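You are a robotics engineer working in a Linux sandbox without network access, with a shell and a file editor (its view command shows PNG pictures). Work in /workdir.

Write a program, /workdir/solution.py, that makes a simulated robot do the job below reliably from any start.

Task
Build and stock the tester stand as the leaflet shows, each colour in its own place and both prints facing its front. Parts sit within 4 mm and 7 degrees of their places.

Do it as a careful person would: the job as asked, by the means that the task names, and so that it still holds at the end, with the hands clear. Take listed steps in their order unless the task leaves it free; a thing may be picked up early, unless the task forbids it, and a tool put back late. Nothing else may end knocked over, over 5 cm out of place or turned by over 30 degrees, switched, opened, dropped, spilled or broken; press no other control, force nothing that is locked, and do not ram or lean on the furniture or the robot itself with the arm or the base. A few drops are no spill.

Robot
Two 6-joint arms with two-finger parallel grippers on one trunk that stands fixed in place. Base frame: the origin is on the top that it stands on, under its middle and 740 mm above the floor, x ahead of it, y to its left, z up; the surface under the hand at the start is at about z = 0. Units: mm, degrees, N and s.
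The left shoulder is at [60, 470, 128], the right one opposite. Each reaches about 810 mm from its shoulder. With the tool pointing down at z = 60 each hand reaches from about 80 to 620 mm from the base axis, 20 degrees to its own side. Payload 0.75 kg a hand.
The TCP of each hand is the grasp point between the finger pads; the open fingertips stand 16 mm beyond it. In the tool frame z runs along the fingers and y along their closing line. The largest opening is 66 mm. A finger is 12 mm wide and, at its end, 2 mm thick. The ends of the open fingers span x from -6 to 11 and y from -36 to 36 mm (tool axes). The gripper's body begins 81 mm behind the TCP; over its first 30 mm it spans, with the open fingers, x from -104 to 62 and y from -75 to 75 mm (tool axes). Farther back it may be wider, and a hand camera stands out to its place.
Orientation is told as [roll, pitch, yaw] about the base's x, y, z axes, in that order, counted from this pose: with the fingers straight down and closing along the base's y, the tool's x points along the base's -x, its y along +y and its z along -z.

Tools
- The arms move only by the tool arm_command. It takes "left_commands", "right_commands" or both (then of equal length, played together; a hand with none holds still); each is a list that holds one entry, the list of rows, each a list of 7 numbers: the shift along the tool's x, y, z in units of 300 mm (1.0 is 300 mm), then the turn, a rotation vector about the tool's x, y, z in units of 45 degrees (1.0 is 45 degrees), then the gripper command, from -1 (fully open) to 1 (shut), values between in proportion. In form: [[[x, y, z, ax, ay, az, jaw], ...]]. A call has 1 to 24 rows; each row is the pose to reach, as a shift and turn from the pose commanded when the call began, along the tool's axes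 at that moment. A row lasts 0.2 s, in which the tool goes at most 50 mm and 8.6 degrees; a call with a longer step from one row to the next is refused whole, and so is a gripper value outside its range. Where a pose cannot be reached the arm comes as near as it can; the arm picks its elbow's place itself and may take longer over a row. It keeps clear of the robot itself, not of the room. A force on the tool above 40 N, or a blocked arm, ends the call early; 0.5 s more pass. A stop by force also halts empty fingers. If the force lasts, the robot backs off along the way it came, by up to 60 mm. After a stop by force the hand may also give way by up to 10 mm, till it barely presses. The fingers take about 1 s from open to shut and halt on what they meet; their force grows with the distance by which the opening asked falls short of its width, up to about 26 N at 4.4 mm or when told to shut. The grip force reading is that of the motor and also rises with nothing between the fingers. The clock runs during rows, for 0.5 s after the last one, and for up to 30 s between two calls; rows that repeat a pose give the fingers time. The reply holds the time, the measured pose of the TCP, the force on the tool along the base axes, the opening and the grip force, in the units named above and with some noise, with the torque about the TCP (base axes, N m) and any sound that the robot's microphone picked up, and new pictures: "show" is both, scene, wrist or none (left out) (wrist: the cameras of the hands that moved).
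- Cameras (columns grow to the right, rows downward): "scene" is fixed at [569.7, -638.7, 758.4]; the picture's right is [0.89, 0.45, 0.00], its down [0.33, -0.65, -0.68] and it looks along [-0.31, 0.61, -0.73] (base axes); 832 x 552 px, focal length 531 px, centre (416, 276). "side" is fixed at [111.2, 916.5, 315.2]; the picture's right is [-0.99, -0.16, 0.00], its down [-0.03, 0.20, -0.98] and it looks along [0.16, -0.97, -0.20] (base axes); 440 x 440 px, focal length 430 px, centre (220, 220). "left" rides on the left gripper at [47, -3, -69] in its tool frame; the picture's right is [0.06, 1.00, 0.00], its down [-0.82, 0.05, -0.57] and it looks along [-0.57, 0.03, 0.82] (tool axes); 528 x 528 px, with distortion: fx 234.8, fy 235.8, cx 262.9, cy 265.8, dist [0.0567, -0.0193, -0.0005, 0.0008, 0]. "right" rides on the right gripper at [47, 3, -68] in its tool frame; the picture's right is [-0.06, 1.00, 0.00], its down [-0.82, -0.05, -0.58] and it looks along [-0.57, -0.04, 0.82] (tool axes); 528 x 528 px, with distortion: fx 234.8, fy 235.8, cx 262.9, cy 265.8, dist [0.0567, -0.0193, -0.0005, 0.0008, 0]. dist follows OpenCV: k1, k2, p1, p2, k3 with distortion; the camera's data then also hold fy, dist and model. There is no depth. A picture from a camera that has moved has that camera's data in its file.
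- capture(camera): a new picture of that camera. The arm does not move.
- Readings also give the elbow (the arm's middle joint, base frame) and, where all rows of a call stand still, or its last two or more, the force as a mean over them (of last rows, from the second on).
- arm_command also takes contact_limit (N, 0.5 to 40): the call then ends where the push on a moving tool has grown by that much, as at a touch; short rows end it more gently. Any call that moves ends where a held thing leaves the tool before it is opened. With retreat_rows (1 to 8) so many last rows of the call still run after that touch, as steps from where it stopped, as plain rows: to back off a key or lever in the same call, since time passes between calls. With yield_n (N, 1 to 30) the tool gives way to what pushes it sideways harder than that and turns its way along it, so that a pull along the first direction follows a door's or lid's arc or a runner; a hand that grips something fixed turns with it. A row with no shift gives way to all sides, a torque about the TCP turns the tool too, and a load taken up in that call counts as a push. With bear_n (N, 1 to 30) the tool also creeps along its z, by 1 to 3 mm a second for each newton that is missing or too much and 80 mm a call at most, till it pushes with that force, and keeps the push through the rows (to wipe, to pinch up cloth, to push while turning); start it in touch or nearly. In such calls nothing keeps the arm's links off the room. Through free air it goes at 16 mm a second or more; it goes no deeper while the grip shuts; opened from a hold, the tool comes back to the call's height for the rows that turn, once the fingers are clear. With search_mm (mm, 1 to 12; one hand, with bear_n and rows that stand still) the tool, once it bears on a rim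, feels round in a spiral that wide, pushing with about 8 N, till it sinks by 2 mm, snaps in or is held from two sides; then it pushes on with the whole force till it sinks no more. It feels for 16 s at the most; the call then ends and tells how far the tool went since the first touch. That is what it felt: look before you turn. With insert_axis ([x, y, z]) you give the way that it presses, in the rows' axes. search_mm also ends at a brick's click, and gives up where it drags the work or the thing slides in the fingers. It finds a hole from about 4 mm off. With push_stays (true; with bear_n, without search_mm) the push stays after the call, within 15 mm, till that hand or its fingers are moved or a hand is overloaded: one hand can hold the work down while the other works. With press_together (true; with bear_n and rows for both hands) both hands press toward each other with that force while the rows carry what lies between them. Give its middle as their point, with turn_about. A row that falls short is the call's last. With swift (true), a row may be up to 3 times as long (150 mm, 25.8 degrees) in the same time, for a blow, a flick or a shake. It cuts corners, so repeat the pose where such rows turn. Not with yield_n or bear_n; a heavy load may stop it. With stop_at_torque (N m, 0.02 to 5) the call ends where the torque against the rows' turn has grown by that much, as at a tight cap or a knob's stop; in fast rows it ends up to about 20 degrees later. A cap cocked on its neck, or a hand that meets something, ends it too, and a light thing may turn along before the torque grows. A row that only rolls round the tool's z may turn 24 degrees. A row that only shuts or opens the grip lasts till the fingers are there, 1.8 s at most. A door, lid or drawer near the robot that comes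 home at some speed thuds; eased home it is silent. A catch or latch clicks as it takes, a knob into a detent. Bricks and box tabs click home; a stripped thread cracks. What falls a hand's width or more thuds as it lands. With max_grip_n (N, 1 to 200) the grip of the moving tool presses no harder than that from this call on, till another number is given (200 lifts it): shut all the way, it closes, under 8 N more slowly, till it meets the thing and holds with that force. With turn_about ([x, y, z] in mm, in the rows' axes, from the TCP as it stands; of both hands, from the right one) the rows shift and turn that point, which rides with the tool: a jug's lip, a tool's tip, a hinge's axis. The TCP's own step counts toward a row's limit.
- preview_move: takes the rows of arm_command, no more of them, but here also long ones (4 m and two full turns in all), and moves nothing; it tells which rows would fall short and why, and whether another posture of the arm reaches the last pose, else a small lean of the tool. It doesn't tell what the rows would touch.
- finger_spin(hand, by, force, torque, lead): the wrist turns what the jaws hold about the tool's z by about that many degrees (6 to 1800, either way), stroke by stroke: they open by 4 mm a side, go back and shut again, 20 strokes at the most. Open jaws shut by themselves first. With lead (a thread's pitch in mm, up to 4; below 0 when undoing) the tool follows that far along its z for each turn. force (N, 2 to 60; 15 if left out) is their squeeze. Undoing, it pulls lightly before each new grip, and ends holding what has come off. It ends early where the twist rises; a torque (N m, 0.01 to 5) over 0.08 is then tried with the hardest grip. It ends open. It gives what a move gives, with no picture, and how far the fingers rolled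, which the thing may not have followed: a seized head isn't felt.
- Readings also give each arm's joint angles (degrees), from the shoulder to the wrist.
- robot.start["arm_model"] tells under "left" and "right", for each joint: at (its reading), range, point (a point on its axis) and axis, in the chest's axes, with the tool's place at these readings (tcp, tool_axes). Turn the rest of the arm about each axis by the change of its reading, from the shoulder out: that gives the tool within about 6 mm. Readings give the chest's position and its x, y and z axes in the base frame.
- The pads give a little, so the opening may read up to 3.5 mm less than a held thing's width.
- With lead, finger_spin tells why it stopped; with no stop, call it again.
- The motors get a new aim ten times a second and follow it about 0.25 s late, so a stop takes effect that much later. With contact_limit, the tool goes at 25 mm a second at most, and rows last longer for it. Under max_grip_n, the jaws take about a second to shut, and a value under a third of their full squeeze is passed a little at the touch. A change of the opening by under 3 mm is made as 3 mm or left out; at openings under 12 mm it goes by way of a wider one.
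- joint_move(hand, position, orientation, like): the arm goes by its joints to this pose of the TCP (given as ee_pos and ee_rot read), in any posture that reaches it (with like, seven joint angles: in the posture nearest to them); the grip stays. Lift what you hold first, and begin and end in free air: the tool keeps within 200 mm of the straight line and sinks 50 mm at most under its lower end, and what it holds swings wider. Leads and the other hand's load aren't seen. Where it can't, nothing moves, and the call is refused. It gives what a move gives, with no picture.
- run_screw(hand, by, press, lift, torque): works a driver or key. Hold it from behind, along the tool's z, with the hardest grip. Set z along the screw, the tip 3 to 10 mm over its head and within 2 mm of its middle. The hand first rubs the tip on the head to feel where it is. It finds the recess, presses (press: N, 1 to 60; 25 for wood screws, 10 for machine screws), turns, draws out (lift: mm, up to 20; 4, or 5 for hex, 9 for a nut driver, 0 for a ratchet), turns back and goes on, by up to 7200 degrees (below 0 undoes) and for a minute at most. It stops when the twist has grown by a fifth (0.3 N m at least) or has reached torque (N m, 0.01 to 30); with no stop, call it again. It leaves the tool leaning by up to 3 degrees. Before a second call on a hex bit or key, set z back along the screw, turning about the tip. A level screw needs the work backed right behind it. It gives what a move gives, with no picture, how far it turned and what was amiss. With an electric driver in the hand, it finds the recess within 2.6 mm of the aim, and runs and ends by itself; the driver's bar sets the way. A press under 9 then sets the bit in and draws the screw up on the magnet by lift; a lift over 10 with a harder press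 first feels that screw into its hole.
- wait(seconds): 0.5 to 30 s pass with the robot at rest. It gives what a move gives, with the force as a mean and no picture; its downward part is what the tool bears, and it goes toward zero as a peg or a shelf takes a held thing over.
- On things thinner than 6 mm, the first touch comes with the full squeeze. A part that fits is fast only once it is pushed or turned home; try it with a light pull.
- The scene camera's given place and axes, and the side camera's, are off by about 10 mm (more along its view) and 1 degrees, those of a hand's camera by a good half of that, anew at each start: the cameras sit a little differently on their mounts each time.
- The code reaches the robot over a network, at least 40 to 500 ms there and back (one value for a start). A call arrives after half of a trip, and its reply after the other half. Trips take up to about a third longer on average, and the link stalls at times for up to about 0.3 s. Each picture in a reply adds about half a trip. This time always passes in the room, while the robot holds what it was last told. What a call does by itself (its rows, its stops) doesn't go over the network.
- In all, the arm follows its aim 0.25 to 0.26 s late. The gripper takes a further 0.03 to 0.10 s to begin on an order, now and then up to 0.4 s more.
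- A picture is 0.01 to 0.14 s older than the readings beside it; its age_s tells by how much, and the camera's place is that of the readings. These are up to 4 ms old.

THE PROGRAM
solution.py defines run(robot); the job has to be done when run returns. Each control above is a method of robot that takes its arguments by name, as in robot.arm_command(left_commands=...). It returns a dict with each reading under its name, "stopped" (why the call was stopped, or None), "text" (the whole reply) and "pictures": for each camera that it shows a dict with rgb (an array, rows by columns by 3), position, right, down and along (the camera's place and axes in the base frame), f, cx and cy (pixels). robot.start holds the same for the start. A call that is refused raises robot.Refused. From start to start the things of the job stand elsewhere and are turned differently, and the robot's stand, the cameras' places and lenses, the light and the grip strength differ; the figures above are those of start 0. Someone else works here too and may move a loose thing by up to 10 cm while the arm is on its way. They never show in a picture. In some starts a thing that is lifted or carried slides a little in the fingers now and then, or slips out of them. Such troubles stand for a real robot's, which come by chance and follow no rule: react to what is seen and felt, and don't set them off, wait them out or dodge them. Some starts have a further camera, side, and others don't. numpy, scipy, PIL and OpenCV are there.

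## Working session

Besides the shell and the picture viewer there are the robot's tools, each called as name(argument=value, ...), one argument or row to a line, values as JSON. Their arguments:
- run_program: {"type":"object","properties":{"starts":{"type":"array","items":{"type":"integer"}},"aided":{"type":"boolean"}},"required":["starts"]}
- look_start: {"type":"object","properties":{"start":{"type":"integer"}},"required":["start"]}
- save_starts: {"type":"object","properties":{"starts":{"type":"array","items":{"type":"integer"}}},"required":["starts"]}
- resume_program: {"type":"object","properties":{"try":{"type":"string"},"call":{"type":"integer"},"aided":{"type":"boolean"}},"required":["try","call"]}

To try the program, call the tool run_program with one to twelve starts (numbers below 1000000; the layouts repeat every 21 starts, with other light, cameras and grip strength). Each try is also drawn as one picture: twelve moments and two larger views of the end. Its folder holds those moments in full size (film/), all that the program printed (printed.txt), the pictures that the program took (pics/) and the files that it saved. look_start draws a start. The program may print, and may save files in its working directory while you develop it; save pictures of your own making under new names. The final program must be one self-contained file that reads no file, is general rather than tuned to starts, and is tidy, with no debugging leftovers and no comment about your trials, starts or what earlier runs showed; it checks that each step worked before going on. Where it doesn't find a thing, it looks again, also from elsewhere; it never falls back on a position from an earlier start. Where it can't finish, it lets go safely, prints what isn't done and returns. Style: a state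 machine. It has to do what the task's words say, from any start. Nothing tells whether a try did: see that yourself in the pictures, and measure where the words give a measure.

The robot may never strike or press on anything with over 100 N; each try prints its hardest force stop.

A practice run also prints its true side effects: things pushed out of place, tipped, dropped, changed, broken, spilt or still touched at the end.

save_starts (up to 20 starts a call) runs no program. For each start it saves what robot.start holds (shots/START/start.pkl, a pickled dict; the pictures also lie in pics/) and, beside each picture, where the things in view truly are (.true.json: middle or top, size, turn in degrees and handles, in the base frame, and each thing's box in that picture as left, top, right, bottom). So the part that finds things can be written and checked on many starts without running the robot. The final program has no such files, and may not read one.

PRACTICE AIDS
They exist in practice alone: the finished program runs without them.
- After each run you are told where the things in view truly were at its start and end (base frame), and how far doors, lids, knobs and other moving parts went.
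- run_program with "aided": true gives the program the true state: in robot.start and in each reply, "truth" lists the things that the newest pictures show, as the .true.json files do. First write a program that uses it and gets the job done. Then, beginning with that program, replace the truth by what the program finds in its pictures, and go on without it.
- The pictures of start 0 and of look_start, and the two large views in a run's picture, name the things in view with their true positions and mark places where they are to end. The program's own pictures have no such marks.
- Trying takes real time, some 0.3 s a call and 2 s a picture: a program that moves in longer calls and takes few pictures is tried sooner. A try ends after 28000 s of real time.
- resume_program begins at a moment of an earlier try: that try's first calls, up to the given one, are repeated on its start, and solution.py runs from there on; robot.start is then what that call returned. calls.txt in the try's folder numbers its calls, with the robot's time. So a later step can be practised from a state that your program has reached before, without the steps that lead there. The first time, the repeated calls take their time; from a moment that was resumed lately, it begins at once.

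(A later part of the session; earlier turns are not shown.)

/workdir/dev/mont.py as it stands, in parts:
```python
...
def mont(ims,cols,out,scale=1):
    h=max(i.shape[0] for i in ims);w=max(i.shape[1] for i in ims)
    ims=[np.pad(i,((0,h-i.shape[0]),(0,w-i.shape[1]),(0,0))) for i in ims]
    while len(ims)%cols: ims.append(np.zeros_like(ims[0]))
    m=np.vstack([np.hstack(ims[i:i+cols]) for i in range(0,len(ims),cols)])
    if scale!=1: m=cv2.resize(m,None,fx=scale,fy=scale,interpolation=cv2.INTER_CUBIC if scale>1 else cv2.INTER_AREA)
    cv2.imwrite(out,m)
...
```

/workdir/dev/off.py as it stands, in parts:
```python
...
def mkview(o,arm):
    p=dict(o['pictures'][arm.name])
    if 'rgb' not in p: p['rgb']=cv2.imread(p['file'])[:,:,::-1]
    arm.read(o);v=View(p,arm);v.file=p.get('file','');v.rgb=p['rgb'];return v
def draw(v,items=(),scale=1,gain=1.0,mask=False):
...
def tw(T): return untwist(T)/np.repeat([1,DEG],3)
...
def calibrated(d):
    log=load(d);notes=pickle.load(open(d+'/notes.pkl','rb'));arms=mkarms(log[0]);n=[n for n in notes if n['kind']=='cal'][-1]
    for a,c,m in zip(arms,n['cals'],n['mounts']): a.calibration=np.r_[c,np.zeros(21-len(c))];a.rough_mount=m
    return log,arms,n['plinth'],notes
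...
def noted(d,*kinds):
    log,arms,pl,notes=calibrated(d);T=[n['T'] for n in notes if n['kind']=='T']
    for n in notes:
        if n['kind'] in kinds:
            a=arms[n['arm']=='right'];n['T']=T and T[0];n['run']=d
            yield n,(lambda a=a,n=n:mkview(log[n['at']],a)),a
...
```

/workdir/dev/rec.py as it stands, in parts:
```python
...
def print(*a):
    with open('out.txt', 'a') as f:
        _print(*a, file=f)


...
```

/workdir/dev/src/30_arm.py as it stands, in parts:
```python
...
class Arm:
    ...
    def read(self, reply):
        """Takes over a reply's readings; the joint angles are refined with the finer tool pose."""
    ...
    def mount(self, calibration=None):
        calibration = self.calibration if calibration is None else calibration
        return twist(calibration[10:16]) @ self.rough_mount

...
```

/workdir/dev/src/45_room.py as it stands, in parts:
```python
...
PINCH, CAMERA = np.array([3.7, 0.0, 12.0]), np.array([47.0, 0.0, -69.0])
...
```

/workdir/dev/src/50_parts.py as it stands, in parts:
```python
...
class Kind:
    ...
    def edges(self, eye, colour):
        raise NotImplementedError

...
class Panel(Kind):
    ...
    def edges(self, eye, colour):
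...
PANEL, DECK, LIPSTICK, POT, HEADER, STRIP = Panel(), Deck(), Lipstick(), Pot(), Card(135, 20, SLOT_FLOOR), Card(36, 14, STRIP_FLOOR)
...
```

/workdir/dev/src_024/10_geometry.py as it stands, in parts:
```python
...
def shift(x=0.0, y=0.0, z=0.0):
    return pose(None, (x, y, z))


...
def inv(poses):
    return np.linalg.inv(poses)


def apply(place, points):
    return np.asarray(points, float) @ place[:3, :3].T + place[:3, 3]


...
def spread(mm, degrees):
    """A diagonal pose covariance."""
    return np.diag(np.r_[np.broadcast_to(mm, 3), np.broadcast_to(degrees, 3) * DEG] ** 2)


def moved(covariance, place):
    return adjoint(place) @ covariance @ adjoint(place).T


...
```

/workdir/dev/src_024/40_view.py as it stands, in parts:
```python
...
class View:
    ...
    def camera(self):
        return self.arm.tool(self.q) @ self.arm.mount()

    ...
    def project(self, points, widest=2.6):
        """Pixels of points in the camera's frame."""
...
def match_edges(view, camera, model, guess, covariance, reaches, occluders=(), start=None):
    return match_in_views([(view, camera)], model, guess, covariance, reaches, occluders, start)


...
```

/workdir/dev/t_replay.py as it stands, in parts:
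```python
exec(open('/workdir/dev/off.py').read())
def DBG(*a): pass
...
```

run_program(
  starts=[103,106,110,105],
  aided=true,
)

```text
start 103: the program ran to its end; ended at 1473 s after 653 calls; force stops 0; side effects: none; picture: runs/026_start103/film.png
truly, at the start (base frame, mm): tester plinth middle [258.0, 54.0, 11.0], turned 93.0 degrees; side panel middle [216.0, 340.0, 38.0], turned -90.0 degrees; side panel middle [216.0, 260.0, 38.0], turned -90.0 degrees; header card middle [381.0, 300.0, 72.0], turned -90.0 degrees; front strip middle [306.0, 300.0, 22.0], turned -90.0 degrees; lipstick deck middle [409.0, -214.0, 17.0], turned -78.0 degrees; beige lipstick middle [324.0, -120.0, 37.0], turned 147.0 degrees; pink lipstick middle [410.0, 71.0, 37.0], turned -100.0 degrees; orange lipstick middle [116.0, 43.0, 37.0], turned -13.0 degrees; red lipstick middle [437.0, 11.0, 37.0], turned 56.0 degrees; purple lipstick middle [378.0, -31.0, 37.0], turned -38.0 degrees; brown lipstick middle [306.0, -261.0, 37.0], turned -13.0 degrees; green balm pot middle [117.0, -23.0, 14.0], turned -159.0 degrees; yellow balm pot middle [105.0, -308.0, 14.0], turned 45.0 degrees; blue balm pot middle [257.0, -345.0, 14.0], turned -134.0 degrees; wooden rest middle [409.0, -214.0, 7.0], turned -78.0 degrees
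truly, at the end (base frame, mm): tester plinth middle [258.0, 55.0, 11.0], turned 93.0 degrees; side panel middle [245.0, -50.0, 40.0], turned 93.0 degrees; side panel middle [235.0, 158.0, 40.0], turned -87.0 degrees; header card middle [196.0, 52.0, 74.0], turned 93.0 degrees; front strip middle [326.0, 57.0, 30.0], turned 93.0 degrees; lipstick deck middle [240.0, 54.0, 65.0], turned -87.0 degrees; beige lipstick middle [245.0, -23.0, 54.0], turned -177.0 degrees; pink lipstick middle [243.0, 7.0, 54.0], turned -177.0 degrees; orange lipstick middle [241.0, 39.0, 54.0], turned -87.0 degrees; red lipstick middle [239.0, 69.0, 54.0], turned 3.0 degrees; purple lipstick middle [238.0, 100.0, 54.0], turned -87.0 degrees; brown lipstick middle [235.0, 132.0, 54.0], turned -87.0 degrees; green balm pot middle [299.0, -11.0, 30.0], turned -111.0 degrees; yellow balm pot middle [295.0, 57.0, 30.0], turned 125.0 degrees; blue balm pot middle [293.0, 124.0, 30.0], turned -161.0 degrees; round overcap middle [374.0, 581.0, 15.0], turned -90.0 degrees
calls 654 pictures 161 cpu 152 t 1473.2

start 106: the program ran to its end; ended at 1448 s after 631 calls; force stops 0; side effects: none; picture: runs/026_start106/film.png
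truly, at the start (base frame, mm): tester plinth middle [275.0, 40.0, 11.0], turned -13.0 degrees; side panel middle [166.0, 340.0, 38.0], turned -90.0 degrees; side panel middle [166.0, 260.0, 38.0], turned -90.0 degrees; header card middle [331.0, 300.0, 72.0], turned -90.0 degrees; front strip middle [256.0, 300.0, 22.0], turned -90.0 degrees; lipstick deck middle [361.0, -197.0, 17.0], turned -89.0 degrees; beige lipstick middle [188.0, -279.0, 37.0], turned 98.0 degrees; pink lipstick middle [278.0, -224.0, 37.0], turned -51.0 degrees; orange lipstick middle [227.0, -307.0, 37.0], turned 58.0 degrees; red lipstick middle [103.0, 58.0, 37.0], turned 70.0 degrees; purple lipstick middle [71.0, -131.0, 37.0], turned -102.0 degrees; brown lipstick middle [162.0, -88.0, 37.0], turned 88.0 degrees; green balm pot middle [454.0, -348.0, 14.0], turned 123.0 degrees; yellow balm pot middle [141.0, -186.0, 14.0], turned -1.0 degrees; blue balm pot middle [309.0, -386.0, 14.0], turned -37.0 degrees; wooden rest middle [361.0, -197.0, 7.0], turned -89.0 degrees
truly, at the end (base frame, mm): tester plinth middle [275.0, 42.0, 11.0], turned -13.0 degrees; side panel middle [380.0, 37.0, 40.0], turned -13.0 degrees; side panel middle [178.0, 83.0, 40.0], turned 167.0 degrees; header card middle [290.0, 104.0, 74.0], turned -13.0 degrees; front strip middle [260.0, -24.0, 30.0], turned -13.0 degrees; lipstick deck middle [280.0, 60.0, 65.0], turned -13.0 degrees; beige lipstick middle [204.0, 77.0, 54.0], turned -103.0 degrees; pink lipstick middle [234.0, 70.0, 54.0], turned -13.0 degrees; orange lipstick middle [265.0, 63.0, 54.0], turned -103.0 degrees; red lipstick middle [294.0, 56.0, 54.0], turned 77.0 degrees; purple lipstick middle [325.0, 50.0, 54.0], turned 77.0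 degrees; brown lipstick middle [355.0, 42.0, 54.0], turned 167.0 degrees; green balm pot middle [201.0, 21.0, 30.0], turned -174.0 degrees; yellow balm pot middle [267.0, 6.0, 30.0], turned 26.0 degrees; blue balm pot middle [333.0, -10.0, 30.0], turned 25.0 degrees; round overcap middle [268.0, 582.0, 15.0], turned -90.0 degrees
calls 632 pictures 163 cpu 116 t 1447.8

start 110: the program ran to its end; ended at 1600 s after 752 calls; force stops 0; side effects: none; picture: runs/026_start110/film.png
truly, at the start (base frame, mm): tester plinth middle [311.0, -60.0, 11.0], turned -90.0 degrees; side panel middle [266.0, 240.0, 38.0], turned -90.0 degrees; side panel middle [266.0, 160.0, 38.0], turned -90.0 degrees; header card middle [431.0, 200.0, 72.0], turned -90.0 degrees; front strip middle [356.0, 200.0, 22.0], turned -90.0 degrees; lipstick deck middle [375.0, -333.0, 17.0], turned -95.0 degrees; beige lipstick middle [214.0, -206.0, 37.0], turned -44.0 degrees; pink lipstick middle [114.0, -195.0, 37.0], turned -171.0 degrees; orange lipstick middle [443.0, -135.0, 37.0], turned 106.0 degrees; red lipstick middle [262.0, -207.0, 37.0], turned -162.0 degrees; purple lipstick middle [430.0, -88.0, 37.0], turned 154.0 degrees; brown lipstick middle [533.0, -419.0, 37.0], turned -178.0 degrees; green balm pot middle [364.0, -527.0, 14.0], turned 20.0 degrees; yellow balm pot middle [214.0, -411.0, 14.0], turned -77.0 degrees; blue balm pot middle [283.0, -280.0, 14.0], turned -173.0 degrees; gold pump middle [409.0, 560.0, 51.0], turned -90.0 degrees
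truly, at the end (base frame, mm): tester plinth middle [309.0, -58.0, 11.0], turned -90.0 degrees; side panel middle [326.0, 46.0, 40.0], turned -90.0 degrees; side panel middle [328.0, -162.0, 40.0], turned 91.0 degrees; header card middle [373.0, -58.0, 74.0], turned -90.0 degrees; front strip middle [241.0, -59.0, 30.0], turned -90.0 degrees; lipstick deck middle [327.0, -58.0, 65.0], turned 90.0 degrees; beige lipstick middle [327.0, 20.0, 54.0], turned 0.0 degrees; pink lipstick middle [328.0, -12.0, 54.0], turned 90.0 degrees; orange lipstick middle [328.0, -42.0, 54.0], turned -180.0 degrees; red lipstick middle [328.0, -73.0, 54.0], turned -90.0 degrees; purple lipstick middle [328.0, -104.0, 54.0], turned -90.0 degrees; brown lipstick middle [328.0, -135.0, 54.0], turned 0.0 degrees; green balm pot middle [271.0, 10.0, 30.0], turned -56.0 degrees; yellow balm pot middle [272.0, -58.0, 30.0], turned 88.0 degrees; blue balm pot middle [272.0, -127.0, 30.0], turned -6.0 degrees; gold pump middle [265.0, 560.0, 51.0], turned -90.0 degrees
calls 753 pictures 182 cpu 144 t 1599.8

start 105: the program ran to its end; ended at 2861 s after 1111 calls; force stops 0; side effects: none; picture: runs/026_start105/film.png
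truly, at the start (base frame, mm): tester plinth middle [319.0, 80.0, 11.0], turned 166.0 degrees; side panel middle [266.0, 340.0, 38.0], turned -90.0 degrees; side panel middle [266.0, 260.0, 38.0], turned -90.0 degrees; header card middle [431.0, 300.0, 72.0], turned -90.0 degrees; front strip middle [356.0, 300.0, 22.0], turned -90.0 degrees; lipstick deck middle [430.0, -257.0, 17.0], turned -105.0 degrees; beige lipstick middle [410.0, -76.0, 37.0], turned 106.0 degrees; pink lipstick middle [154.0, -94.0, 37.0], turned -122.0 degrees; orange lipstick middle [129.0, -136.0, 37.0], turned -53.0 degrees; red lipstick middle [88.0, -274.0, 37.0], turned -135.0 degrees; purple lipstick middle [69.0, -180.0, 37.0], turned -110.0 degrees; brown lipstick middle [221.0, -180.0, 37.0], turned 126.0 degrees; green balm pot middle [584.0, -211.0, 14.0], turned -85.0 degrees; yellow balm pot middle [258.0, -325.0, 14.0], turned 178.0 degrees; blue balm pot middle [314.0, -121.0, 14.0], turned -85.0 degrees; leaflet middle [611.0, 113.0, 133.0], turned -93.0 degrees
truly, at the end (base frame, mm): tester plinth middle [320.0, 83.0, 11.0], turned 167.0 degrees; side panel middle [215.0, 90.0, 40.0], turned -13.0 degrees; side panel middle [417.0, 41.0, 40.0], turned 167.0 degrees; header card middle [305.0, 24.0, 74.0], turned 167.0 degrees; front strip middle [336.0, 149.0, 30.0], turned 167.0 degrees; lipstick deck middle [316.0, 66.0, 65.0], turned -13.0 degrees; beige lipstick middle [391.0, 48.0, 54.0], turned 166.0 degrees; pink lipstick middle [361.0, 55.0, 54.0], turned 166.0 degrees; orange lipstick middle [331.0, 62.0, 54.0], turned -104.0 degrees; red lipstick middle [301.0, 70.0, 54.0], turned -13.0 degrees; purple lipstick middle [270.0, 76.0, 54.0], turned 167.0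 degrees; brown lipstick middle [239.0, 83.0, 54.0], turned -13.0 degrees; green balm pot middle [395.0, 104.0, 30.0], turned -5.0 degrees; yellow balm pot middle [329.0, 120.0, 30.0], turned 90.0 degrees; blue balm pot middle [263.0, 135.0, 30.0], turned -97.0 degrees; round overcap middle [256.0, 577.0, 15.0], turned -90.0 degrees
calls 1112 pictures 343 cpu 315 t 2861.3
```

```bash
cd /workdir && for s in 103 106 110 105; do echo "#### $s"; sed -n '/== header/,$p' runs/026_start$s/out.txt | grep -v "^ pre\|^ plinth\|^ grasp\|^    ?" | cut -c1-170 | awk '/^ seated/{n++; if(n>2) next} !/^ seated/{n=0} {print}' | head -64; done
```

```text
#### 103
== header card left cost 2.1 tilt 20 [ 34.   0. 115.] seat call 425
 hand [ 0.46  0.01 -0.41  0.07 -0.22  0.25] 0.73 54 gap 3.0
 hover 4 calls [-2.97 -0.31 25.22 -0.44  1.23 -0.09] mouth [-4.31  0.  ]
 sink 14.5(-2.2,0.2) 17.0(-0.0,0.3) 10.5(0.3,-0.1) 3.0(-0.0,-0.4) 1.2(-3.2,-1.2) 1.2(-3.2,-0.6)
 seated [-0.61  0.19 -0.11 -0.7  -0.04 -0.24] 0.53 84
== front strip left cost 1.4 tilt 0 [-34.   0.  22.] seat call 452
 hand [-0.06  0.1  -0.27 -0.18  0.05  0.21] 0.74 25 gap 3.0
 hover 7 calls [-1.4  -0.64 16.86 -0.33  1.06 -0.02] mouth [4.31 0.  ]
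 sink 12.2(2.6,0.0) 9.8(2.5,0.1) 9.8(-2.7,0.3) 2.8(-2.5,-0.7) -1.1(-2.2,-0.7) -1.3(-2.5,-0.8)
 seated [ 0.3   0.21  0.27  1.74 -0.12 -0.02] 0.78 62
== again header card left cost 2.1 tilt 20 [ 34.   0. 115.] [102.  -0. 176.] call 481
 hand [-0.49 -0.1  -0.05 -0.01  0.14  0.21] 0.76 53 gap 3.0
 hover 5 calls [-3.12 -0.12 23.7  -0.71  1.   -0.31] mouth [-4.31  0.  ]
 sink 15.2(-3.1,0.6) 16.8(-0.6,0.4) 11.5(-0.6,0.5) 3.7(-0.4,0.0) 0.2(-1.2,-0.3) 0.5(-3.3,-1.5)
 seated [-0.53  0.2  -0.09 -0.8  -0.03 -0.26] 0.51 84
== again header card left cost 2.5 tilt 10 [ 50.   0. 115.] [107.  -0. 187.] call 506
 hand [ 1.   -0.42 -0.58 -0.12 -0.44  0.27] 0.78 55 gap 3.0
 hover 6 calls [-4.23 -0.98 24.59 -0.52  1.24 -0.18] mouth [-4.31  0.  ]
 sink 15.7(-3.7,-0.2) 16.5(-0.6,0.3) 10.9(0.1,-0.3) 3.0(0.2,0.1) 1.6(-2.6,-0.8)
 seated [-0.44  0.18  0.03 -0.64 -0.02 -0.19] 0.50 84
== again front strip left cost 2.5 tilt 0 [34.  0. 22.] [ 77.  -0. 103.] call 531
 hand [-0.37 -0.01 -0.54 -0.07  0.24  0.16] 0.68 32 gap 3.0
 hover 6 calls [-1.99 -0.32 16.85 -0.27  0.75 -0.2 ] mouth [-4.31  0.  ]
 sink 8.5(-1.3,-0.3) 9.0(0.5,-0.4) 5.1(1.3,-0.3) 1.7(-0.2,-0.6) 1.4(-0.2,-0.7)
 seated [-0.54  0.26  0.16  1.68  0.   -0.09] 0.80 62
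== again header card right cost 2.8 tilt 10 [-50.   0. 115.] [-107.    0.  187.] call 557
 hand [-0.32  0.59  0.12  0.27 -0.04 -0.05] 0.63 86 gap 3.0
 hover 6 calls [ 4.37  0.01 24.58 -0.52 -1.15  0.21] mouth [ 4.31 -0.  ]
 sink 16.3(4.3,0.9) 16.0(-0.8,1.2) 10.8(-0.8,0.7) 3.0(-0.4,0.8) -0.2(0.4,-0.2) -0.2(1.2,-0.7)
 seated [ 0.96  0.13  0.2  -0.2   0.25  0.24] 0.46 88
== again header card left cost 2.4 tilt 20 [ 34.   0. 115.] [102.  -0. 176.] call 586
 hand [ 0.23 -0.17 -0.92  0.07 -0.45  0.25] 0.76 54 gap 3.0
 hover 11 calls [-3.67 -0.43 24.81 -0.43  1.34 -0.24] mouth [-4.31  0.  ]
 sink 14.7(-3.0,-0.0) 16.7(-0.4,-0.2) 10.6(-0.1,-0.7) 2.2(-0.3,0.1) 0.3(-0.9,0.0) 0.3(-2.2,-0.5)
 seated [-0.18  0.12 -0.21  0.67  0.06 -0.16] 0.53 84
== again front strip left cost 2.4 tilt 0 [-34.   0.  22.] [-77.   0. 103.] call 619
 hand [ 0.36 -0.13 -0.67 -0.44 -0.28  0.19] 0.70 37 gap 3.0
 hover 7 calls [-0.06 -0.71 16.67 -0.44  0.99 -0.06] mouth [4.31 0.  ]
 sink 10.8(4.7,0.7) 9.5(-0.9,0.0) 1.7(-1.6,-0.0) -0.7(-1.6,-0.2) -0.8(-1.7,-0.3)
 seated [-0.55  0.24  0.16  1.65 -0.09 -0.08] 0.81 62
 seated [-0.29  0.13 -1.82  0.35 -1.22 -2.73] 0.75 50
The tester stand is built and stocked.
#### 106
== header card left cost 2.1 tilt 20 [ 34.   0. 115.] seat call 417
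 hand [ 0.14  0.17  0.22  0.03 -0.12  0.17] 0.75 54 gap 3.0
 hover 7 calls [ 0.23 -0.65 21.97 -0.46 -0.7  -0.01] mouth [-4.31  0.  ]
 sink 15.3(-5.1,0.2) 14.0(-0.2,-0.5) 7.8(0.3,-0.4) 1.2(0.1,-0.7) 0.8(0.2,-0.9)
 seated [ 0.26 -0.09  0.28  0.27 -0.03  0.07] 0.82 64
== front strip left cost 1.4 tilt 0 [-34.   0.  22.] seat call 445
 hand [-0.23  0.35  0.07 -0.18  0.08  0.35] 0.66 24 gap 2.9
 hover 6 calls [ 1.62 -1.31 19.61 -0.55 -0.42 -0.12] mouth [4.31 0.  ]
 sink 10.0(3.2,-0.2) 8.9(-1.0,0.3) 3.6(-1.1,0.4) -1.1(-0.7,-0.1) -1.1(-0.5,-0.4)
 seated [-0.17 -0.21  0.04  1.02 -0.01  0.04] 0.88 34
== again header card left cost 2.1 tilt 20 [ 34.   0. 115.] [102.  -0. 176.] call 472
 hand [ 0.03  0.26  0.53  0.09 -0.03  0.17] 0.76 52 gap 3.0
 hover 4 calls [-1.14 -1.39 21.23 -0.65 -0.71  0.  ] mouth [-4.31 -0.  ]
 sink 16.8(-5.3,0.3) 15.7(-0.6,-0.4) 8.8(-0.1,0.1) 1.1(-0.1,0.4) 0.6(0.0,-0.0)
 seated [ 0.31 -0.05  0.36  0.23 -0.    0.04] 0.84 64
== again header card left cost 2.5 tilt 10 [ 50.   0. 115.] [107.  -0. 187.] call 495
 hand [ 0.08 -0.06  0.3  -0.08 -0.1   0.17] 0.77 86 gap 3.0
 hover 5 calls [-0.02 -0.44 20.08 -0.75 -0.67 -0.16] mouth [-4.31  0.  ]
 sink 16.2(-4.4,1.0) 15.3(0.0,-0.5) 8.4(0.3,-0.0) 0.8(0.4,-0.2) 0.4(1.2,-0.8)
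 seated [ 0.29 -0.02  0.4   0.15  0.02  0.03] 0.82 64
== again front strip right cost 2.5 tilt 0 [34.  0. 22.] [ 77.  -0. 103.] call 520
 hand [-0.24 -0.19 -0.1  -0.42  0.21 -0.13] 0.40 54 gap 2.9
 hover 4 calls [-0.51  0.84 17.39  0.72 -0.15  0.23] mouth [-4.31  0.  ]
 sink 11.3(-4.6,-1.1) 8.1(0.2,-0.5) 1.9(0.5,-0.6) 0.0(0.4,-0.0) 0.1(0.5,0.2)
 seated [ 0.22  0.09  0.33  1.19  0.03 -0.02] 0.73 63
== again header card left cost 2.9 tilt 20 [ 34.   0. 115.] [102.  -0. 176.] call 545
 hand [-0.13  0.09  2.15 -0.02  0.21  0.11] 0.73 52 gap 3.0
 hover 7 calls [ 0.86 -0.8  20.68 -0.3  -0.98 -0.  ] mouth [-4.31  0.  ]
 sink 16.3(-4.6,0.7) 15.4(-1.2,-1.2) 8.5(-1.0,-0.9) 1.3(-0.7,-0.7) 0.1(0.3,-1.3)
 seated [ 0.37 -0.09  0.33  0.29 -0.04  0.03] 0.83 64
== again header card left cost 2.3 tilt 20 [ 34.   0. 115.] [102.  -0. 176.] call 575
 hand [-0.19 -0.01  0.98 -0.04  0.08  0.19] 0.75 54 gap 3.0
 hover 4 calls [-0.7  -1.32 22.12 -0.63 -0.93 -0.26] mouth [-4.31 -0.  ]
 sink 17.0(-5.4,0.4) 16.0(-0.8,-0.1) 8.3(-0.7,0.1) 1.4(-0.5,0.4) 0.9(0.2,-0.5)
 seated [ 0.35 -0.08 -1.38 -0.73 -0.09  0.12] 0.80 64
== again front strip left cost 2.3 tilt 10 [-34.   0.  22.] [-91.   0.  94.] call 598
 hand [ 0.25  0.06 -0.62  0.03 -0.7   0.14] 0.63 44 gap 2.9
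 hover 5 calls [ 0.9  -1.49 16.57 -0.8  -0.39  0.05] mouth [4.31 0.  ]
 sink 9.1(1.2,-0.6) 9.3(-1.4,0.0) 4.4(-1.7,-0.1) 1.0(-0.3,-0.8) 0.7(-0.2,-0.9)
 seated [ 0.09  0.02 -0.17  0.56 -0.12  0.16] 0.81 62
 seated [ 0.18  0.11 -1.24 -0.03  1.13  1.29] 0.68 48
The tester stand is built and stocked.
#### 110
== header card left cost 2.2 tilt 20 [-34.   0. 115.] seat call 454
 hand [ 0.06 -0.15  0.29 -0.09  0.08  0.29] 0.73 74 gap 2.9
 hover 11 calls [ 2.5   1.08 23.88  0.46 -0.61 -0.06] mouth [4.31 0.  ]
 sink 14.5(2.9,-0.4) 14.8(-0.3,-2.3) 10.1(-1.1,-0.5) 1.1(-0.6,-0.3) 0.3(1.4,0.7)
 seated [-0.18  0.13 -0.31  0.2  -0.05  0.16] 0.67 91
== front strip left cost 1.4 tilt 0 [-34.   0.  22.] seat call 485
 hand [-0.18  0.06 -0.06  0.21 -0.08  0.23] 0.65 53 gap 2.9
 hover 5 calls [ 2.46  0.97 17.42  0.51 -0.7  -0.05] mouth [4.31 0.  ]
 sink 7.1(2.7,0.1) 8.3(-1.2,-0.8) 3.9(-1.5,-0.8) -0.0(-0.2,-0.4) -0.0(1.2,0.3)
 seated [ 0.97  0.3   0.79  0.67 -0.13  0.04] 0.80 62
== again header card right cost 2.1 tilt 20 [ 34.   0. 115.] [102.  -0. 176.] call 509
 hand [-0.14 -0.19 -0.09 -0.06  0.   -0.17] 0.69 60 gap 2.9
 hover 5 calls [-3.66  1.56 22.59  0.66  0.78  0.19] mouth [-4.31 -0.  ]
 sink 14.3(-4.3,-0.2) 15.6(-0.4,-1.6) 10.3(-0.2,-0.6) 3.8(-0.1,0.6) 0.6(-0.8,1.8) 0.4(-2.2,1.7)
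 seated [ 0.07  0.13 -0.42  0.21 -0.09 -0.16] 0.68 91
== again header card right cost 2.5 tilt 10 [ 50.   0. 115.] [107.  -0. 187.] call 536
 hand [ 0.03  0.18 -0.    0.1  -0.18 -0.21] 0.74 84 gap 2.9
 hover 5 calls [-3.47  1.3  22.75  0.69  0.57  0.13] mouth [-4.31  0.  ]
 sink 16.2(-3.5,-1.0) 14.9(-1.2,-1.6) 10.8(-0.4,-2.0) 2.5(-0.4,-1.7) 0.3(-0.6,-0.4) 0.2(-1.0,0.2)
 seated [ 0.09  0.07 -0.46  1.34 -0.03 -0.17] 0.68 91
== again front strip right cost 2.5 tilt 0 [34.  0. 22.] [ 77.  -0. 103.] call 563
 hand [-0.39 -0.04 -0.42  0.35 -0.04 -0.39] 0.46 45 gap 2.9
 hover 4 calls [-2.41  0.06 17.49  0.59  0.94  0.27] mouth [-4.31  0.  ]
 sink 7.7(-2.1,-0.4) 9.4(0.7,-1.3) 3.4(1.4,-0.8) -0.0(0.3,-0.4) -0.1(0.1,-0.2)
 seated [-0.5   0.19  0.36  0.46 -0.05 -0.1 ] 0.80 63
== again header card right cost 2.9 tilt 10 [ 50.   0. 115.] [107.  -0. 187.] call 588
 hand [-0.11 -0.21  4.72 -0.14  0.28 -0.2 ] 0.72 87 gap 2.9
 hover 6 calls [-1.65  1.73 21.96  0.82  0.57 -0.12] mouth [-4.31  0.  ]
 sink 26.0(-5.1,2.7) 26.0(-7.6,2.4) 25.5(-9.0,2.4) 25.4(-10.2,1.5)
insert: the header card has not found its slot
 hand [-11.02   0.42  -6.39   0.23   5.43   0.06] 0.59 82 gap 2.9
 hover 11 calls [-2.8   1.69 24.37  0.72  0.72  0.08] mouth [-4.31 -0.  ]
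 sink 15.5(-3.6,0.4) 13.4(2.8,0.2) 12.2(0.9,1.3) 7.7(0.2,1.8) 6.2(-1.2,2.2) 6.1(-1.7,3.4) 6.3(-3.3,5.0) 6.4(-4.6,5.6) 6.6(-6.1,2.9) 6.3(-6.3,5.0)
insert: the header card has stopped 6 mm above its seat
 hand [-0.05  0.   -8.15 -0.03  0.14 -0.1 ] 0.63 83 gap 2.9
 hover 4 calls [-2.65  1.28 22.77  0.64  1.07 -0.02] mouth [-4.31  0.  ]
 sink 16.5(-4.0,-0.2) 14.5(2.8,-0.7) 11.0(1.7,0.4) 4.9(-0.2,-0.1) -0.5(-2.0,1.1) -1.2(-2.6,1.7)
 seated [13.17  0.11  8.58  0.45 -5.93 -0.11] 0.67 97
 seated [12.33  0.18  7.51 -0.22 -5.71  0.09] 0.56 87
verify: the header card does not sit right
== header card right cost 2.9 tilt 20 [ 34.   0. 115.] seat call 654
 measured [11.28  0.99  5.64  0.33 -3.09  0.09] gap 2.9
 hover 6 calls [-2.24  1.34 23.83  0.72  0.58  0.05] mouth [-4.31  0.  ]
 sink 15.6(-2.2,0.5) 15.4(0.8,-0.0) 12.9(2.3,1.8) 11.6(2.1,2.6) 12.0(-2.2,2.4) 11.9(-2.6,4.0) 12.1(-3.8,4.5) 12.3(-4.8,3.3)
insert: the header card has stopped 12 mm above its seat
 measured [-12.68  -1.17  -3.43  -0.39   3.93  -0.23] gap 2.9
 hover 5 calls [-2.9   1.4  23.52  0.91  0.8   0.17] mouth [-4.31  0.  ]
 sink 14.7(-2.5,-1.0) 15.8(0.2,-1.2) 10.4(0.5,-0.5) 3.6(0.5,-0.2) 1.0(-0.5,1.5) 0.7(-2.0,1.1)
 seated [ 0.09  0.15 -0.35  0.13 -0.12 -0.15] 0.69 91
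== again header card right cost 2.4 tilt 20 [ 34.   0. 115.] [102.  -0. 176.] call 696
 hand [ 0.09 -0.05 -0.12 -0.01 -0.17 -0.2 ] 0.72 60 gap 2.9
 hover 4 calls [-3.33  1.87 25.25  0.89  0.47  0.05] mouth [-4.31 -0.  ]
 sink 13.2(-3.4,-0.7) 13.9(0.2,-1.4) 9.0(0.3,-1.8) 1.0(0.2,-0.5) 0.7(-0.4,0.9)
 seated [ 0.23  0.12 -0.43  0.08 -0.04 -0.05] 0.68 91
== again front strip left cost 2.3 tilt 10 [-34.   0.  22.] [-91.   0.  94.] call 720
 hand [-0.19  0.02  0.33  0.03  0.21  0.24] 0.67 54 gap 2.9
 hover 5 calls [ 3.21  0.05 19.78  0.37 -0.76 -0.24] mouth [4.31 0.  ]
 sink 9.3(3.0,0.2) 9.7(-2.8,-0.6) 3.3(-2.9,-0.8) -0.4(-1.1,-0.3) -0.4(-1.0,-0.3)
 seated [ 0.98  0.22  0.72  0.93 -0.1   0.05] 0.81 62
 seated [-0.14  0.44  0.06 -1.35 -0.16 -1.18] 0.74 51
The tester stand is built and stocked.
#### 105
== header card left cost 2.2 tilt 10 [ 50.   0. 115.] seat call 469
 hand [-0.12 -0.18 -1.03 -0.08 -0.2   0.16] 0.76 85 gap 2.9
 hover 5 calls [-0.52  1.53 21.72  0.72  0.25  0.13] mouth [-4.31  0.  ]
 sink 14.7(-1.9,-0.4) 14.5(-0.2,-1.5) 9.2(0.0,-1.1) 0.9(0.0,-0.5) 0.7(-1.7,1.5)
 seated [ 0.6   0.27  0.01 -0.19  0.04 -0.27] 0.51 88
== front strip left cost 1.4 tilt 0 [34.  0. 22.] seat call 495
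 hand [ 0.06 -0.34 -0.36  0.19 -0.    0.26] 0.55 26 gap 2.8
 hover 4 calls [-2.86  1.38 17.88  0.97  0.99  0.32] mouth [-4.31  0.  ]
 sink 8.2(-2.9,0.3) 9.2(0.8,-0.1) 3.7(1.2,0.0) 1.0(-0.5,0.8) 0.9(-0.5,0.9)
 seated [ 0.1   0.15  0.66  1.63  0.03 -0.02] 0.69 62
== again header card left cost 2.4 tilt 20 [ 34.   0. 115.] [102.  -0. 176.] call 518
 hand [ 0.1   0.   -0.39  0.04 -0.06  0.18] 0.74 74 gap 2.9
 hover 4 calls [-1.65  1.58 24.02  0.81  0.27  0.11] mouth [-4.31  0.  ]
 sink 14.0(-2.0,-0.7) 15.0(-0.6,-1.4) 9.6(-0.2,-1.1) 1.4(-0.2,-0.4) -0.5(-0.7,1.3) -0.7(-1.3,2.1)
 seated [ 0.47  0.12 -0.15  2.17  0.05 -0.2 ] 0.53 88
== again header card left cost 2.6 tilt 10 [ 50.   0. 115.] [107.  -0. 187.] call 543
approach: the header card is not where it was
 lost 4 None [([305.0, 24.0, 74.0], 2)]
 lost 4 None [([305.0, 24.0, 74.0], 2)]
 lost 4 None [([305.0, 24.0, 74.0], 2)]
 lost 4 None [([305.0, 24.0, 74.0], 2)]
 lost 4 None [([305.0, 24.0, 74.0], 2)]
  cpu search 17
search: the header card is not to be found
 lost 4 None [([305.0, 24.0, 74.0], 2)]
 lost 4 None [([305.0, 24.0, 74.0], 2)]
 lost 4 None [([305.0, 24.0, 74.0], 2)]
 lost 4 None [([305.0, 24.0, 74.0], 2)]
 lost 4 None [([305.0, 24.0, 74.0], 2)]
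  cpu search 20
search: the header card is not to be found
 lost 4 None [([305.0, 24.0, 74.0], 2)]
 lost 4 None [([305.0, 24.0, 74.0], 2)]
 lost 4 None [([305.0, 24.0, 74.0], 2)]
 lost 4 None [([305.0, 24.0, 74.0], 2)]
 lost 4 None [([305.0, 24.0, 74.0], 2)]
  cpu search 16
search: the header card is not to be found
 lost 4 None [([305.0, 24.0, 74.0], 2)]
 lost 4 None [([305.0, 24.0, 74.0], 2)]
 lost 4 None [([305.0, 24.0, 74.0], 2)]
 lost 4 None [([305.0, 24.0, 74.0], 2)]
 lost 4 None [([305.0, 24.0, 74.0], 2)]
  cpu search 16
search: the header card is not to be found
 lost 4 (array([514.2,  50.6,  72.8]), array([ 0.  ,  0.07, -1.  ])) [([305.0, 24.0, 74.0], 2)]
 lost 1 None [([305.0, 24.0, 74.0], 2)]
 lost 4 None [([305.0, 24.0, 74.0], 2)]
 lost 4 None [([305.0, 24.0, 74.0], 2)]
 lost 4 None [([305.0, 24.0, 74.0], 2)]
 lost 4 None [([305.0, 24.0, 74.0], 2)]
  cpu search 18
search: the header card is not to be found
 lost 4 None [([305.0, 24.0, 74.0], 2)]
 lost 4 None [([305.0, 24.0, 74.0], 2)]
 lost 4 None [([305.0, 24.0, 74.0], 2)]
 lost 4 None [([305.0, 24.0, 74.0], 2)]
 lost 4 None [([305.0, 24.0, 74.0], 2)]
  cpu search 16
search: the header card is not to be found
 lost 4 None [([305.0, 24.0, 74.0], 2)]
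 lost 4 None [([305.0, 24.0, 74.0], 2)]
 lost 4 None [([305.0, 24.0, 74.0], 2)]
 lost 4 None [([305.0, 24.0, 74.0], 2)]
```

```bash
cd /workdir && cat dev/mont.py && cat > dev/t_hc.py <<'EOF'
exec(open('/workdir/dev/off.py').read())
ims=[]
for n,mk,a in noted('runs/026_start110','over'):
    if n['name']=='header card' and n['at']>585 and len(ims)<3:
        v=mk();cam=a.mount()
        ims.append(draw(v,[(lambda e:HEADER.edges(e,None),n['fit'],cam)],scale=2)[300:1056,330:730])
        ims.append(draw(v,[],scale=2)[300:1056,330:730])
        print(n['at'],tw(n['grip']@n['fit']),apply(n['grip'],CAMERA))
cv2.imwrite('v/a.png',np.hstack(ims[:4]))
EOF
python dev/t_hc.py; grep -n -B8 -A1 "not where it was" runs/026_start105/out.txt | head -24
```

```text
import sys,cv2,numpy as np
def mont(ims,cols,out,scale=1):
    h=max(i.shape[0] for i in ims);w=max(i.shape[1] for i in ims)
    ims=[np.pad(i,((0,h-i.shape[0]),(0,w-i.shape[1]),(0,0))) for i in ims]
    while len(ims)%cols: ims.append(np.zeros_like(ims[0]))
    m=np.vstack([np.hstack(ims[i:i+cols]) for i in range(0,len(ims),cols)])
    if scale!=1: m=cv2.resize(m,None,fx=scale,fy=scale,interpolation=cv2.INTER_CUBIC if scale>1 else cv2.INTER_AREA)
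    cv2.imwrite(out,m)
if __name__=='__main__':
    cols=int(sys.argv[1]);sc=float(sys.argv[2])
    ims=[]
    for f in sys.argv[3:]:
        im=cv2.imread(f); cv2.putText(im,f.split('/')[-1][:-4],(3,14),0,0.5,(0,255,255),1); ims.append(im)
    mont(ims,cols,'/workdir/v/a.png',sc)
597 [-0.11 -0.21  4.72 -0.14  0.28 -0.2 ] [107.44  -0.   184.73]
610 [-11.02   0.42  -6.39   0.23   5.43   0.06] [106.68   0.14 180.53]
192- plinth [-0.52  0.85  0.33  0.69  0.06 -0.43] 0.74 199
193- plinth [0.17 0.02 0.07 0.7  0.06 0.05] 0.74 198
194- hover 4 calls [-1.65  1.58 24.02  0.81  0.27  0.11] mouth [-4.31  0.  ]
195- sink 14.0(-2.0,-0.7) 15.0(-0.6,-1.4) 9.6(-0.2,-1.1) 1.4(-0.2,-0.4) -0.5(-0.7,1.3) -0.7(-1.3,2.1)
196- plinth [ 0.34 -1.83  0.18 -0.04 -0.27  0.06] 0.66 192
197- seated [ 0.47  0.12 -0.15  2.17  0.05 -0.2 ] 0.53 88
198-== again header card left cost 2.6 tilt 10 [ 50.   0. 115.] [107.  -0. 187.] call 543
199- pre [-0.15 -0.63 -0.02  1.18] 0.39 86
200:approach: the header card is not where it was
201-    ? [451. -42.  85.] [-1.  0. -0.] cl 0.17 merit 0.05 True
```

View /workdir/v/a.png

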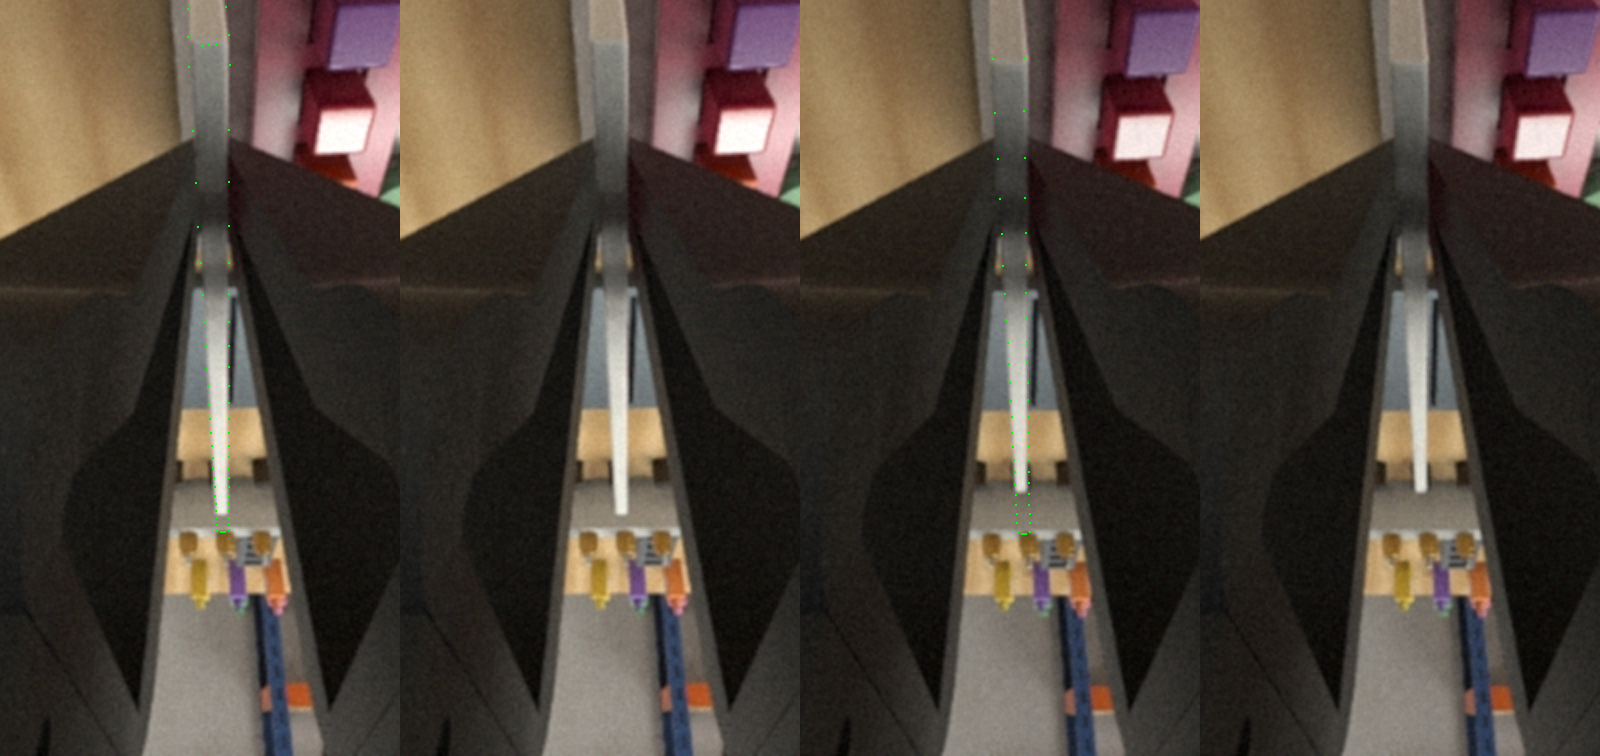

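```bash
cd /workdir && cat > dev/t_hc.py <<'EOF'
exec(open('/workdir/dev/off.py').read())
ims=[]
for d in ('runs/026_start110','runs/026_start103','runs/026_start105','runs/026_start106'):
  for n,mk,a in noted(d,'over'):
    if n['name']=='header card' and (d[-3:]=='110' and n['at']>585 and len(ims)<4 or d[-3:]!='110' and n['at']<500):
        v=mk();cam=a.mount()
        u=v.project(apply(cam[None][0] if 0 else inv(cam)@n['fit'],np.array([85*np.sign(n['grip'][0,3]),0,60.])))
        c=int(u[0]*3)
        ims.append(draw(v,[(lambda e:HEADER.edges(e,None),n['fit'],cam)],scale=3)[0:1350,c-90:c+90])
        print(d,n['at'],tw(n['grip']@n['fit']),apply(n['grip'],CAMERA))
        if len(ims)==1:
            for slide in (0,-3,3,6):
                grip=shift(z=slide)@n['grip']
                cov=(moved(spread((0.7, 0.15, 0.7), (0.5, 0.5, 0.4)), grip @ shift(*PINCH))+ moved(spread(0.15, 0.1), grip @ cam) + spread((0, 0, 1), 0))
                m=match_edges(v,cam,lambda e:HEADER.edges(e,None),inv(grip),cov,(4,3,2));print(slide,tw(n['grip']@m.place),m.clarity)
cv2.imwrite('v/a.png',np.hstack(ims))
EOF
python dev/t_hc.py
```

```text
runs/026_start110 597 [-0.11 -0.21  4.72 -0.14  0.28 -0.2 ] [107.44  -0.   184.73]
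0 [-0.62  0.03 -0.19  0.01 -0.05 -0.24] 0.6917128860506023
-3 [-0.11 -0.21  4.72 -0.14  0.28 -0.2 ] 0.7209851210660073
3 [-0.75  0.06 -0.64  0.03  0.4  -0.25] 0.6249722078719978
6 [-1.3  -0.13 -4.57 -0.04  0.54 -0.18] 0.4314147642889361
runs/026_start110 610 [-11.02   0.42  -6.39   0.23   5.43   0.06] [106.68   0.14 180.53]
runs/026_start110 634 [-0.05  0.   -8.15 -0.03  0.14 -0.1 ] [ 99.48   0.37 197.22]
runs/026_start110 706 [ 0.09 -0.05 -0.12 -0.01 -0.17 -0.2 ] [102.02  -0.   175.6 ]
runs/026_start103 437 [ 0.46  0.01 -0.41  0.07 -0.22  0.25] [102.46  -0.   176.03]
runs/026_start103 490 [-0.49 -0.1  -0.05 -0.01  0.14  0.21] [102.36  -0.   177.1 ]
runs/026_start105 480 [-0.12 -0.18 -1.03 -0.08 -0.2   0.16] [107.36  -0.   186.75]
runs/026_start106 428 [ 0.14  0.17  0.22  0.03 -0.12  0.17] [102.61  -0.   175.17]
runs/026_start106 481 [ 0.03  0.26  0.53  0.09 -0.03  0.17] [101.95  -0.   175.19]
```

View /workdir/v/a.png

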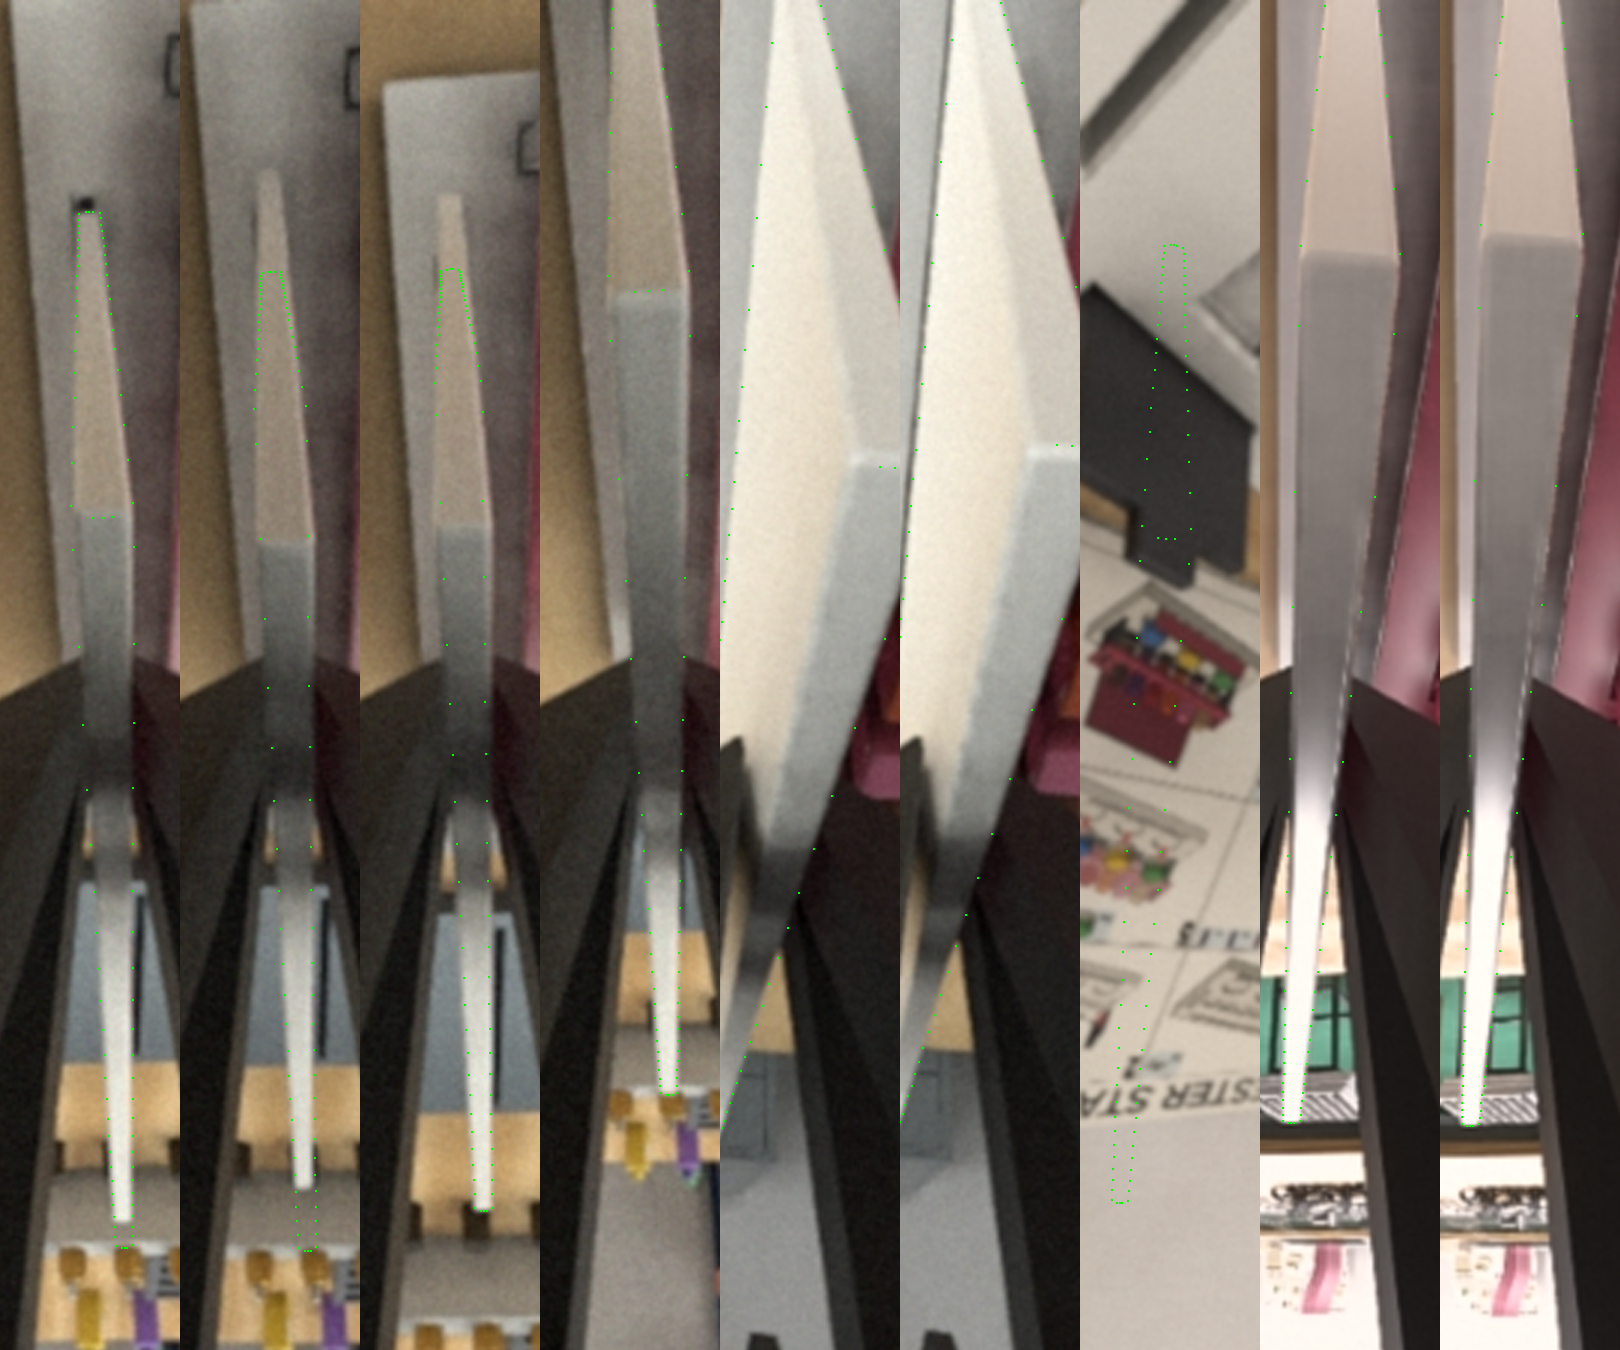

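```bash
cd /workdir && ls runs/026_start105/pics | head -3; ls runs/026_start105/pics | tail -3; sed -i 's|fs={c:sorted(glob.glob(d+f./pics/\*_{c}.png.)) for|fs={c:sorted(glob.glob(d+f"/pics/*_{c}.png"),key=lambda f:int(f.split("/")[-1].split("_")[0])) for|' dev/off.py && grep -n "fs=" dev/off.py && cat > dev/t_hc2.py <<'EOF'
exec(open('/workdir/dev/off.py').read())
ims=[]
for d in ('runs/026_start103','runs/026_start105'):
  log,arms,pl,notes=calibrated(d)
  ns=[n for n in notes if n['kind']=='seated' and n['name']=='header card'][:1]+[n for n in notes if n['kind']=='pre' and n['name']=='header card' and n['clarity']<0.5][:1]
  for n in ns:
        a=arms[n['arm']=='right'];v=mkview(log[n.get('view',n['at'])],a)
        ims.append(draw(v,[(lambda e:HEADER.edges(e,None),n['fit'])],scale=1.5))
        print(d,n['kind'],n['at'],n['clarity'],apply(inv(n['fit']),v.camera[:3,3]))
mont(ims,2,'v/a.png')
EOF
python dev/t_hc2.py
```

```text
000_left.json
000_left.png
000_right.json
996_left.png
999_left.json
999_left.png
8:    fs={c:sorted(glob.glob(d+f"/pics/*_{c}.png"),key=lambda f:int(f.split("/")[-1].split("_")[0])) for c in('left','right','scene','side')}
runs/026_start103 seated 451 0.5265964310127736 [  94.96 -187.51  229.2 ]
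runs/026_start105 seated 494 0.5055010744146244 [ 143.05 -150.79  229.55]
runs/026_start105 pre 544 0.3932261228443267 [117.81  -0.   245.65]
```

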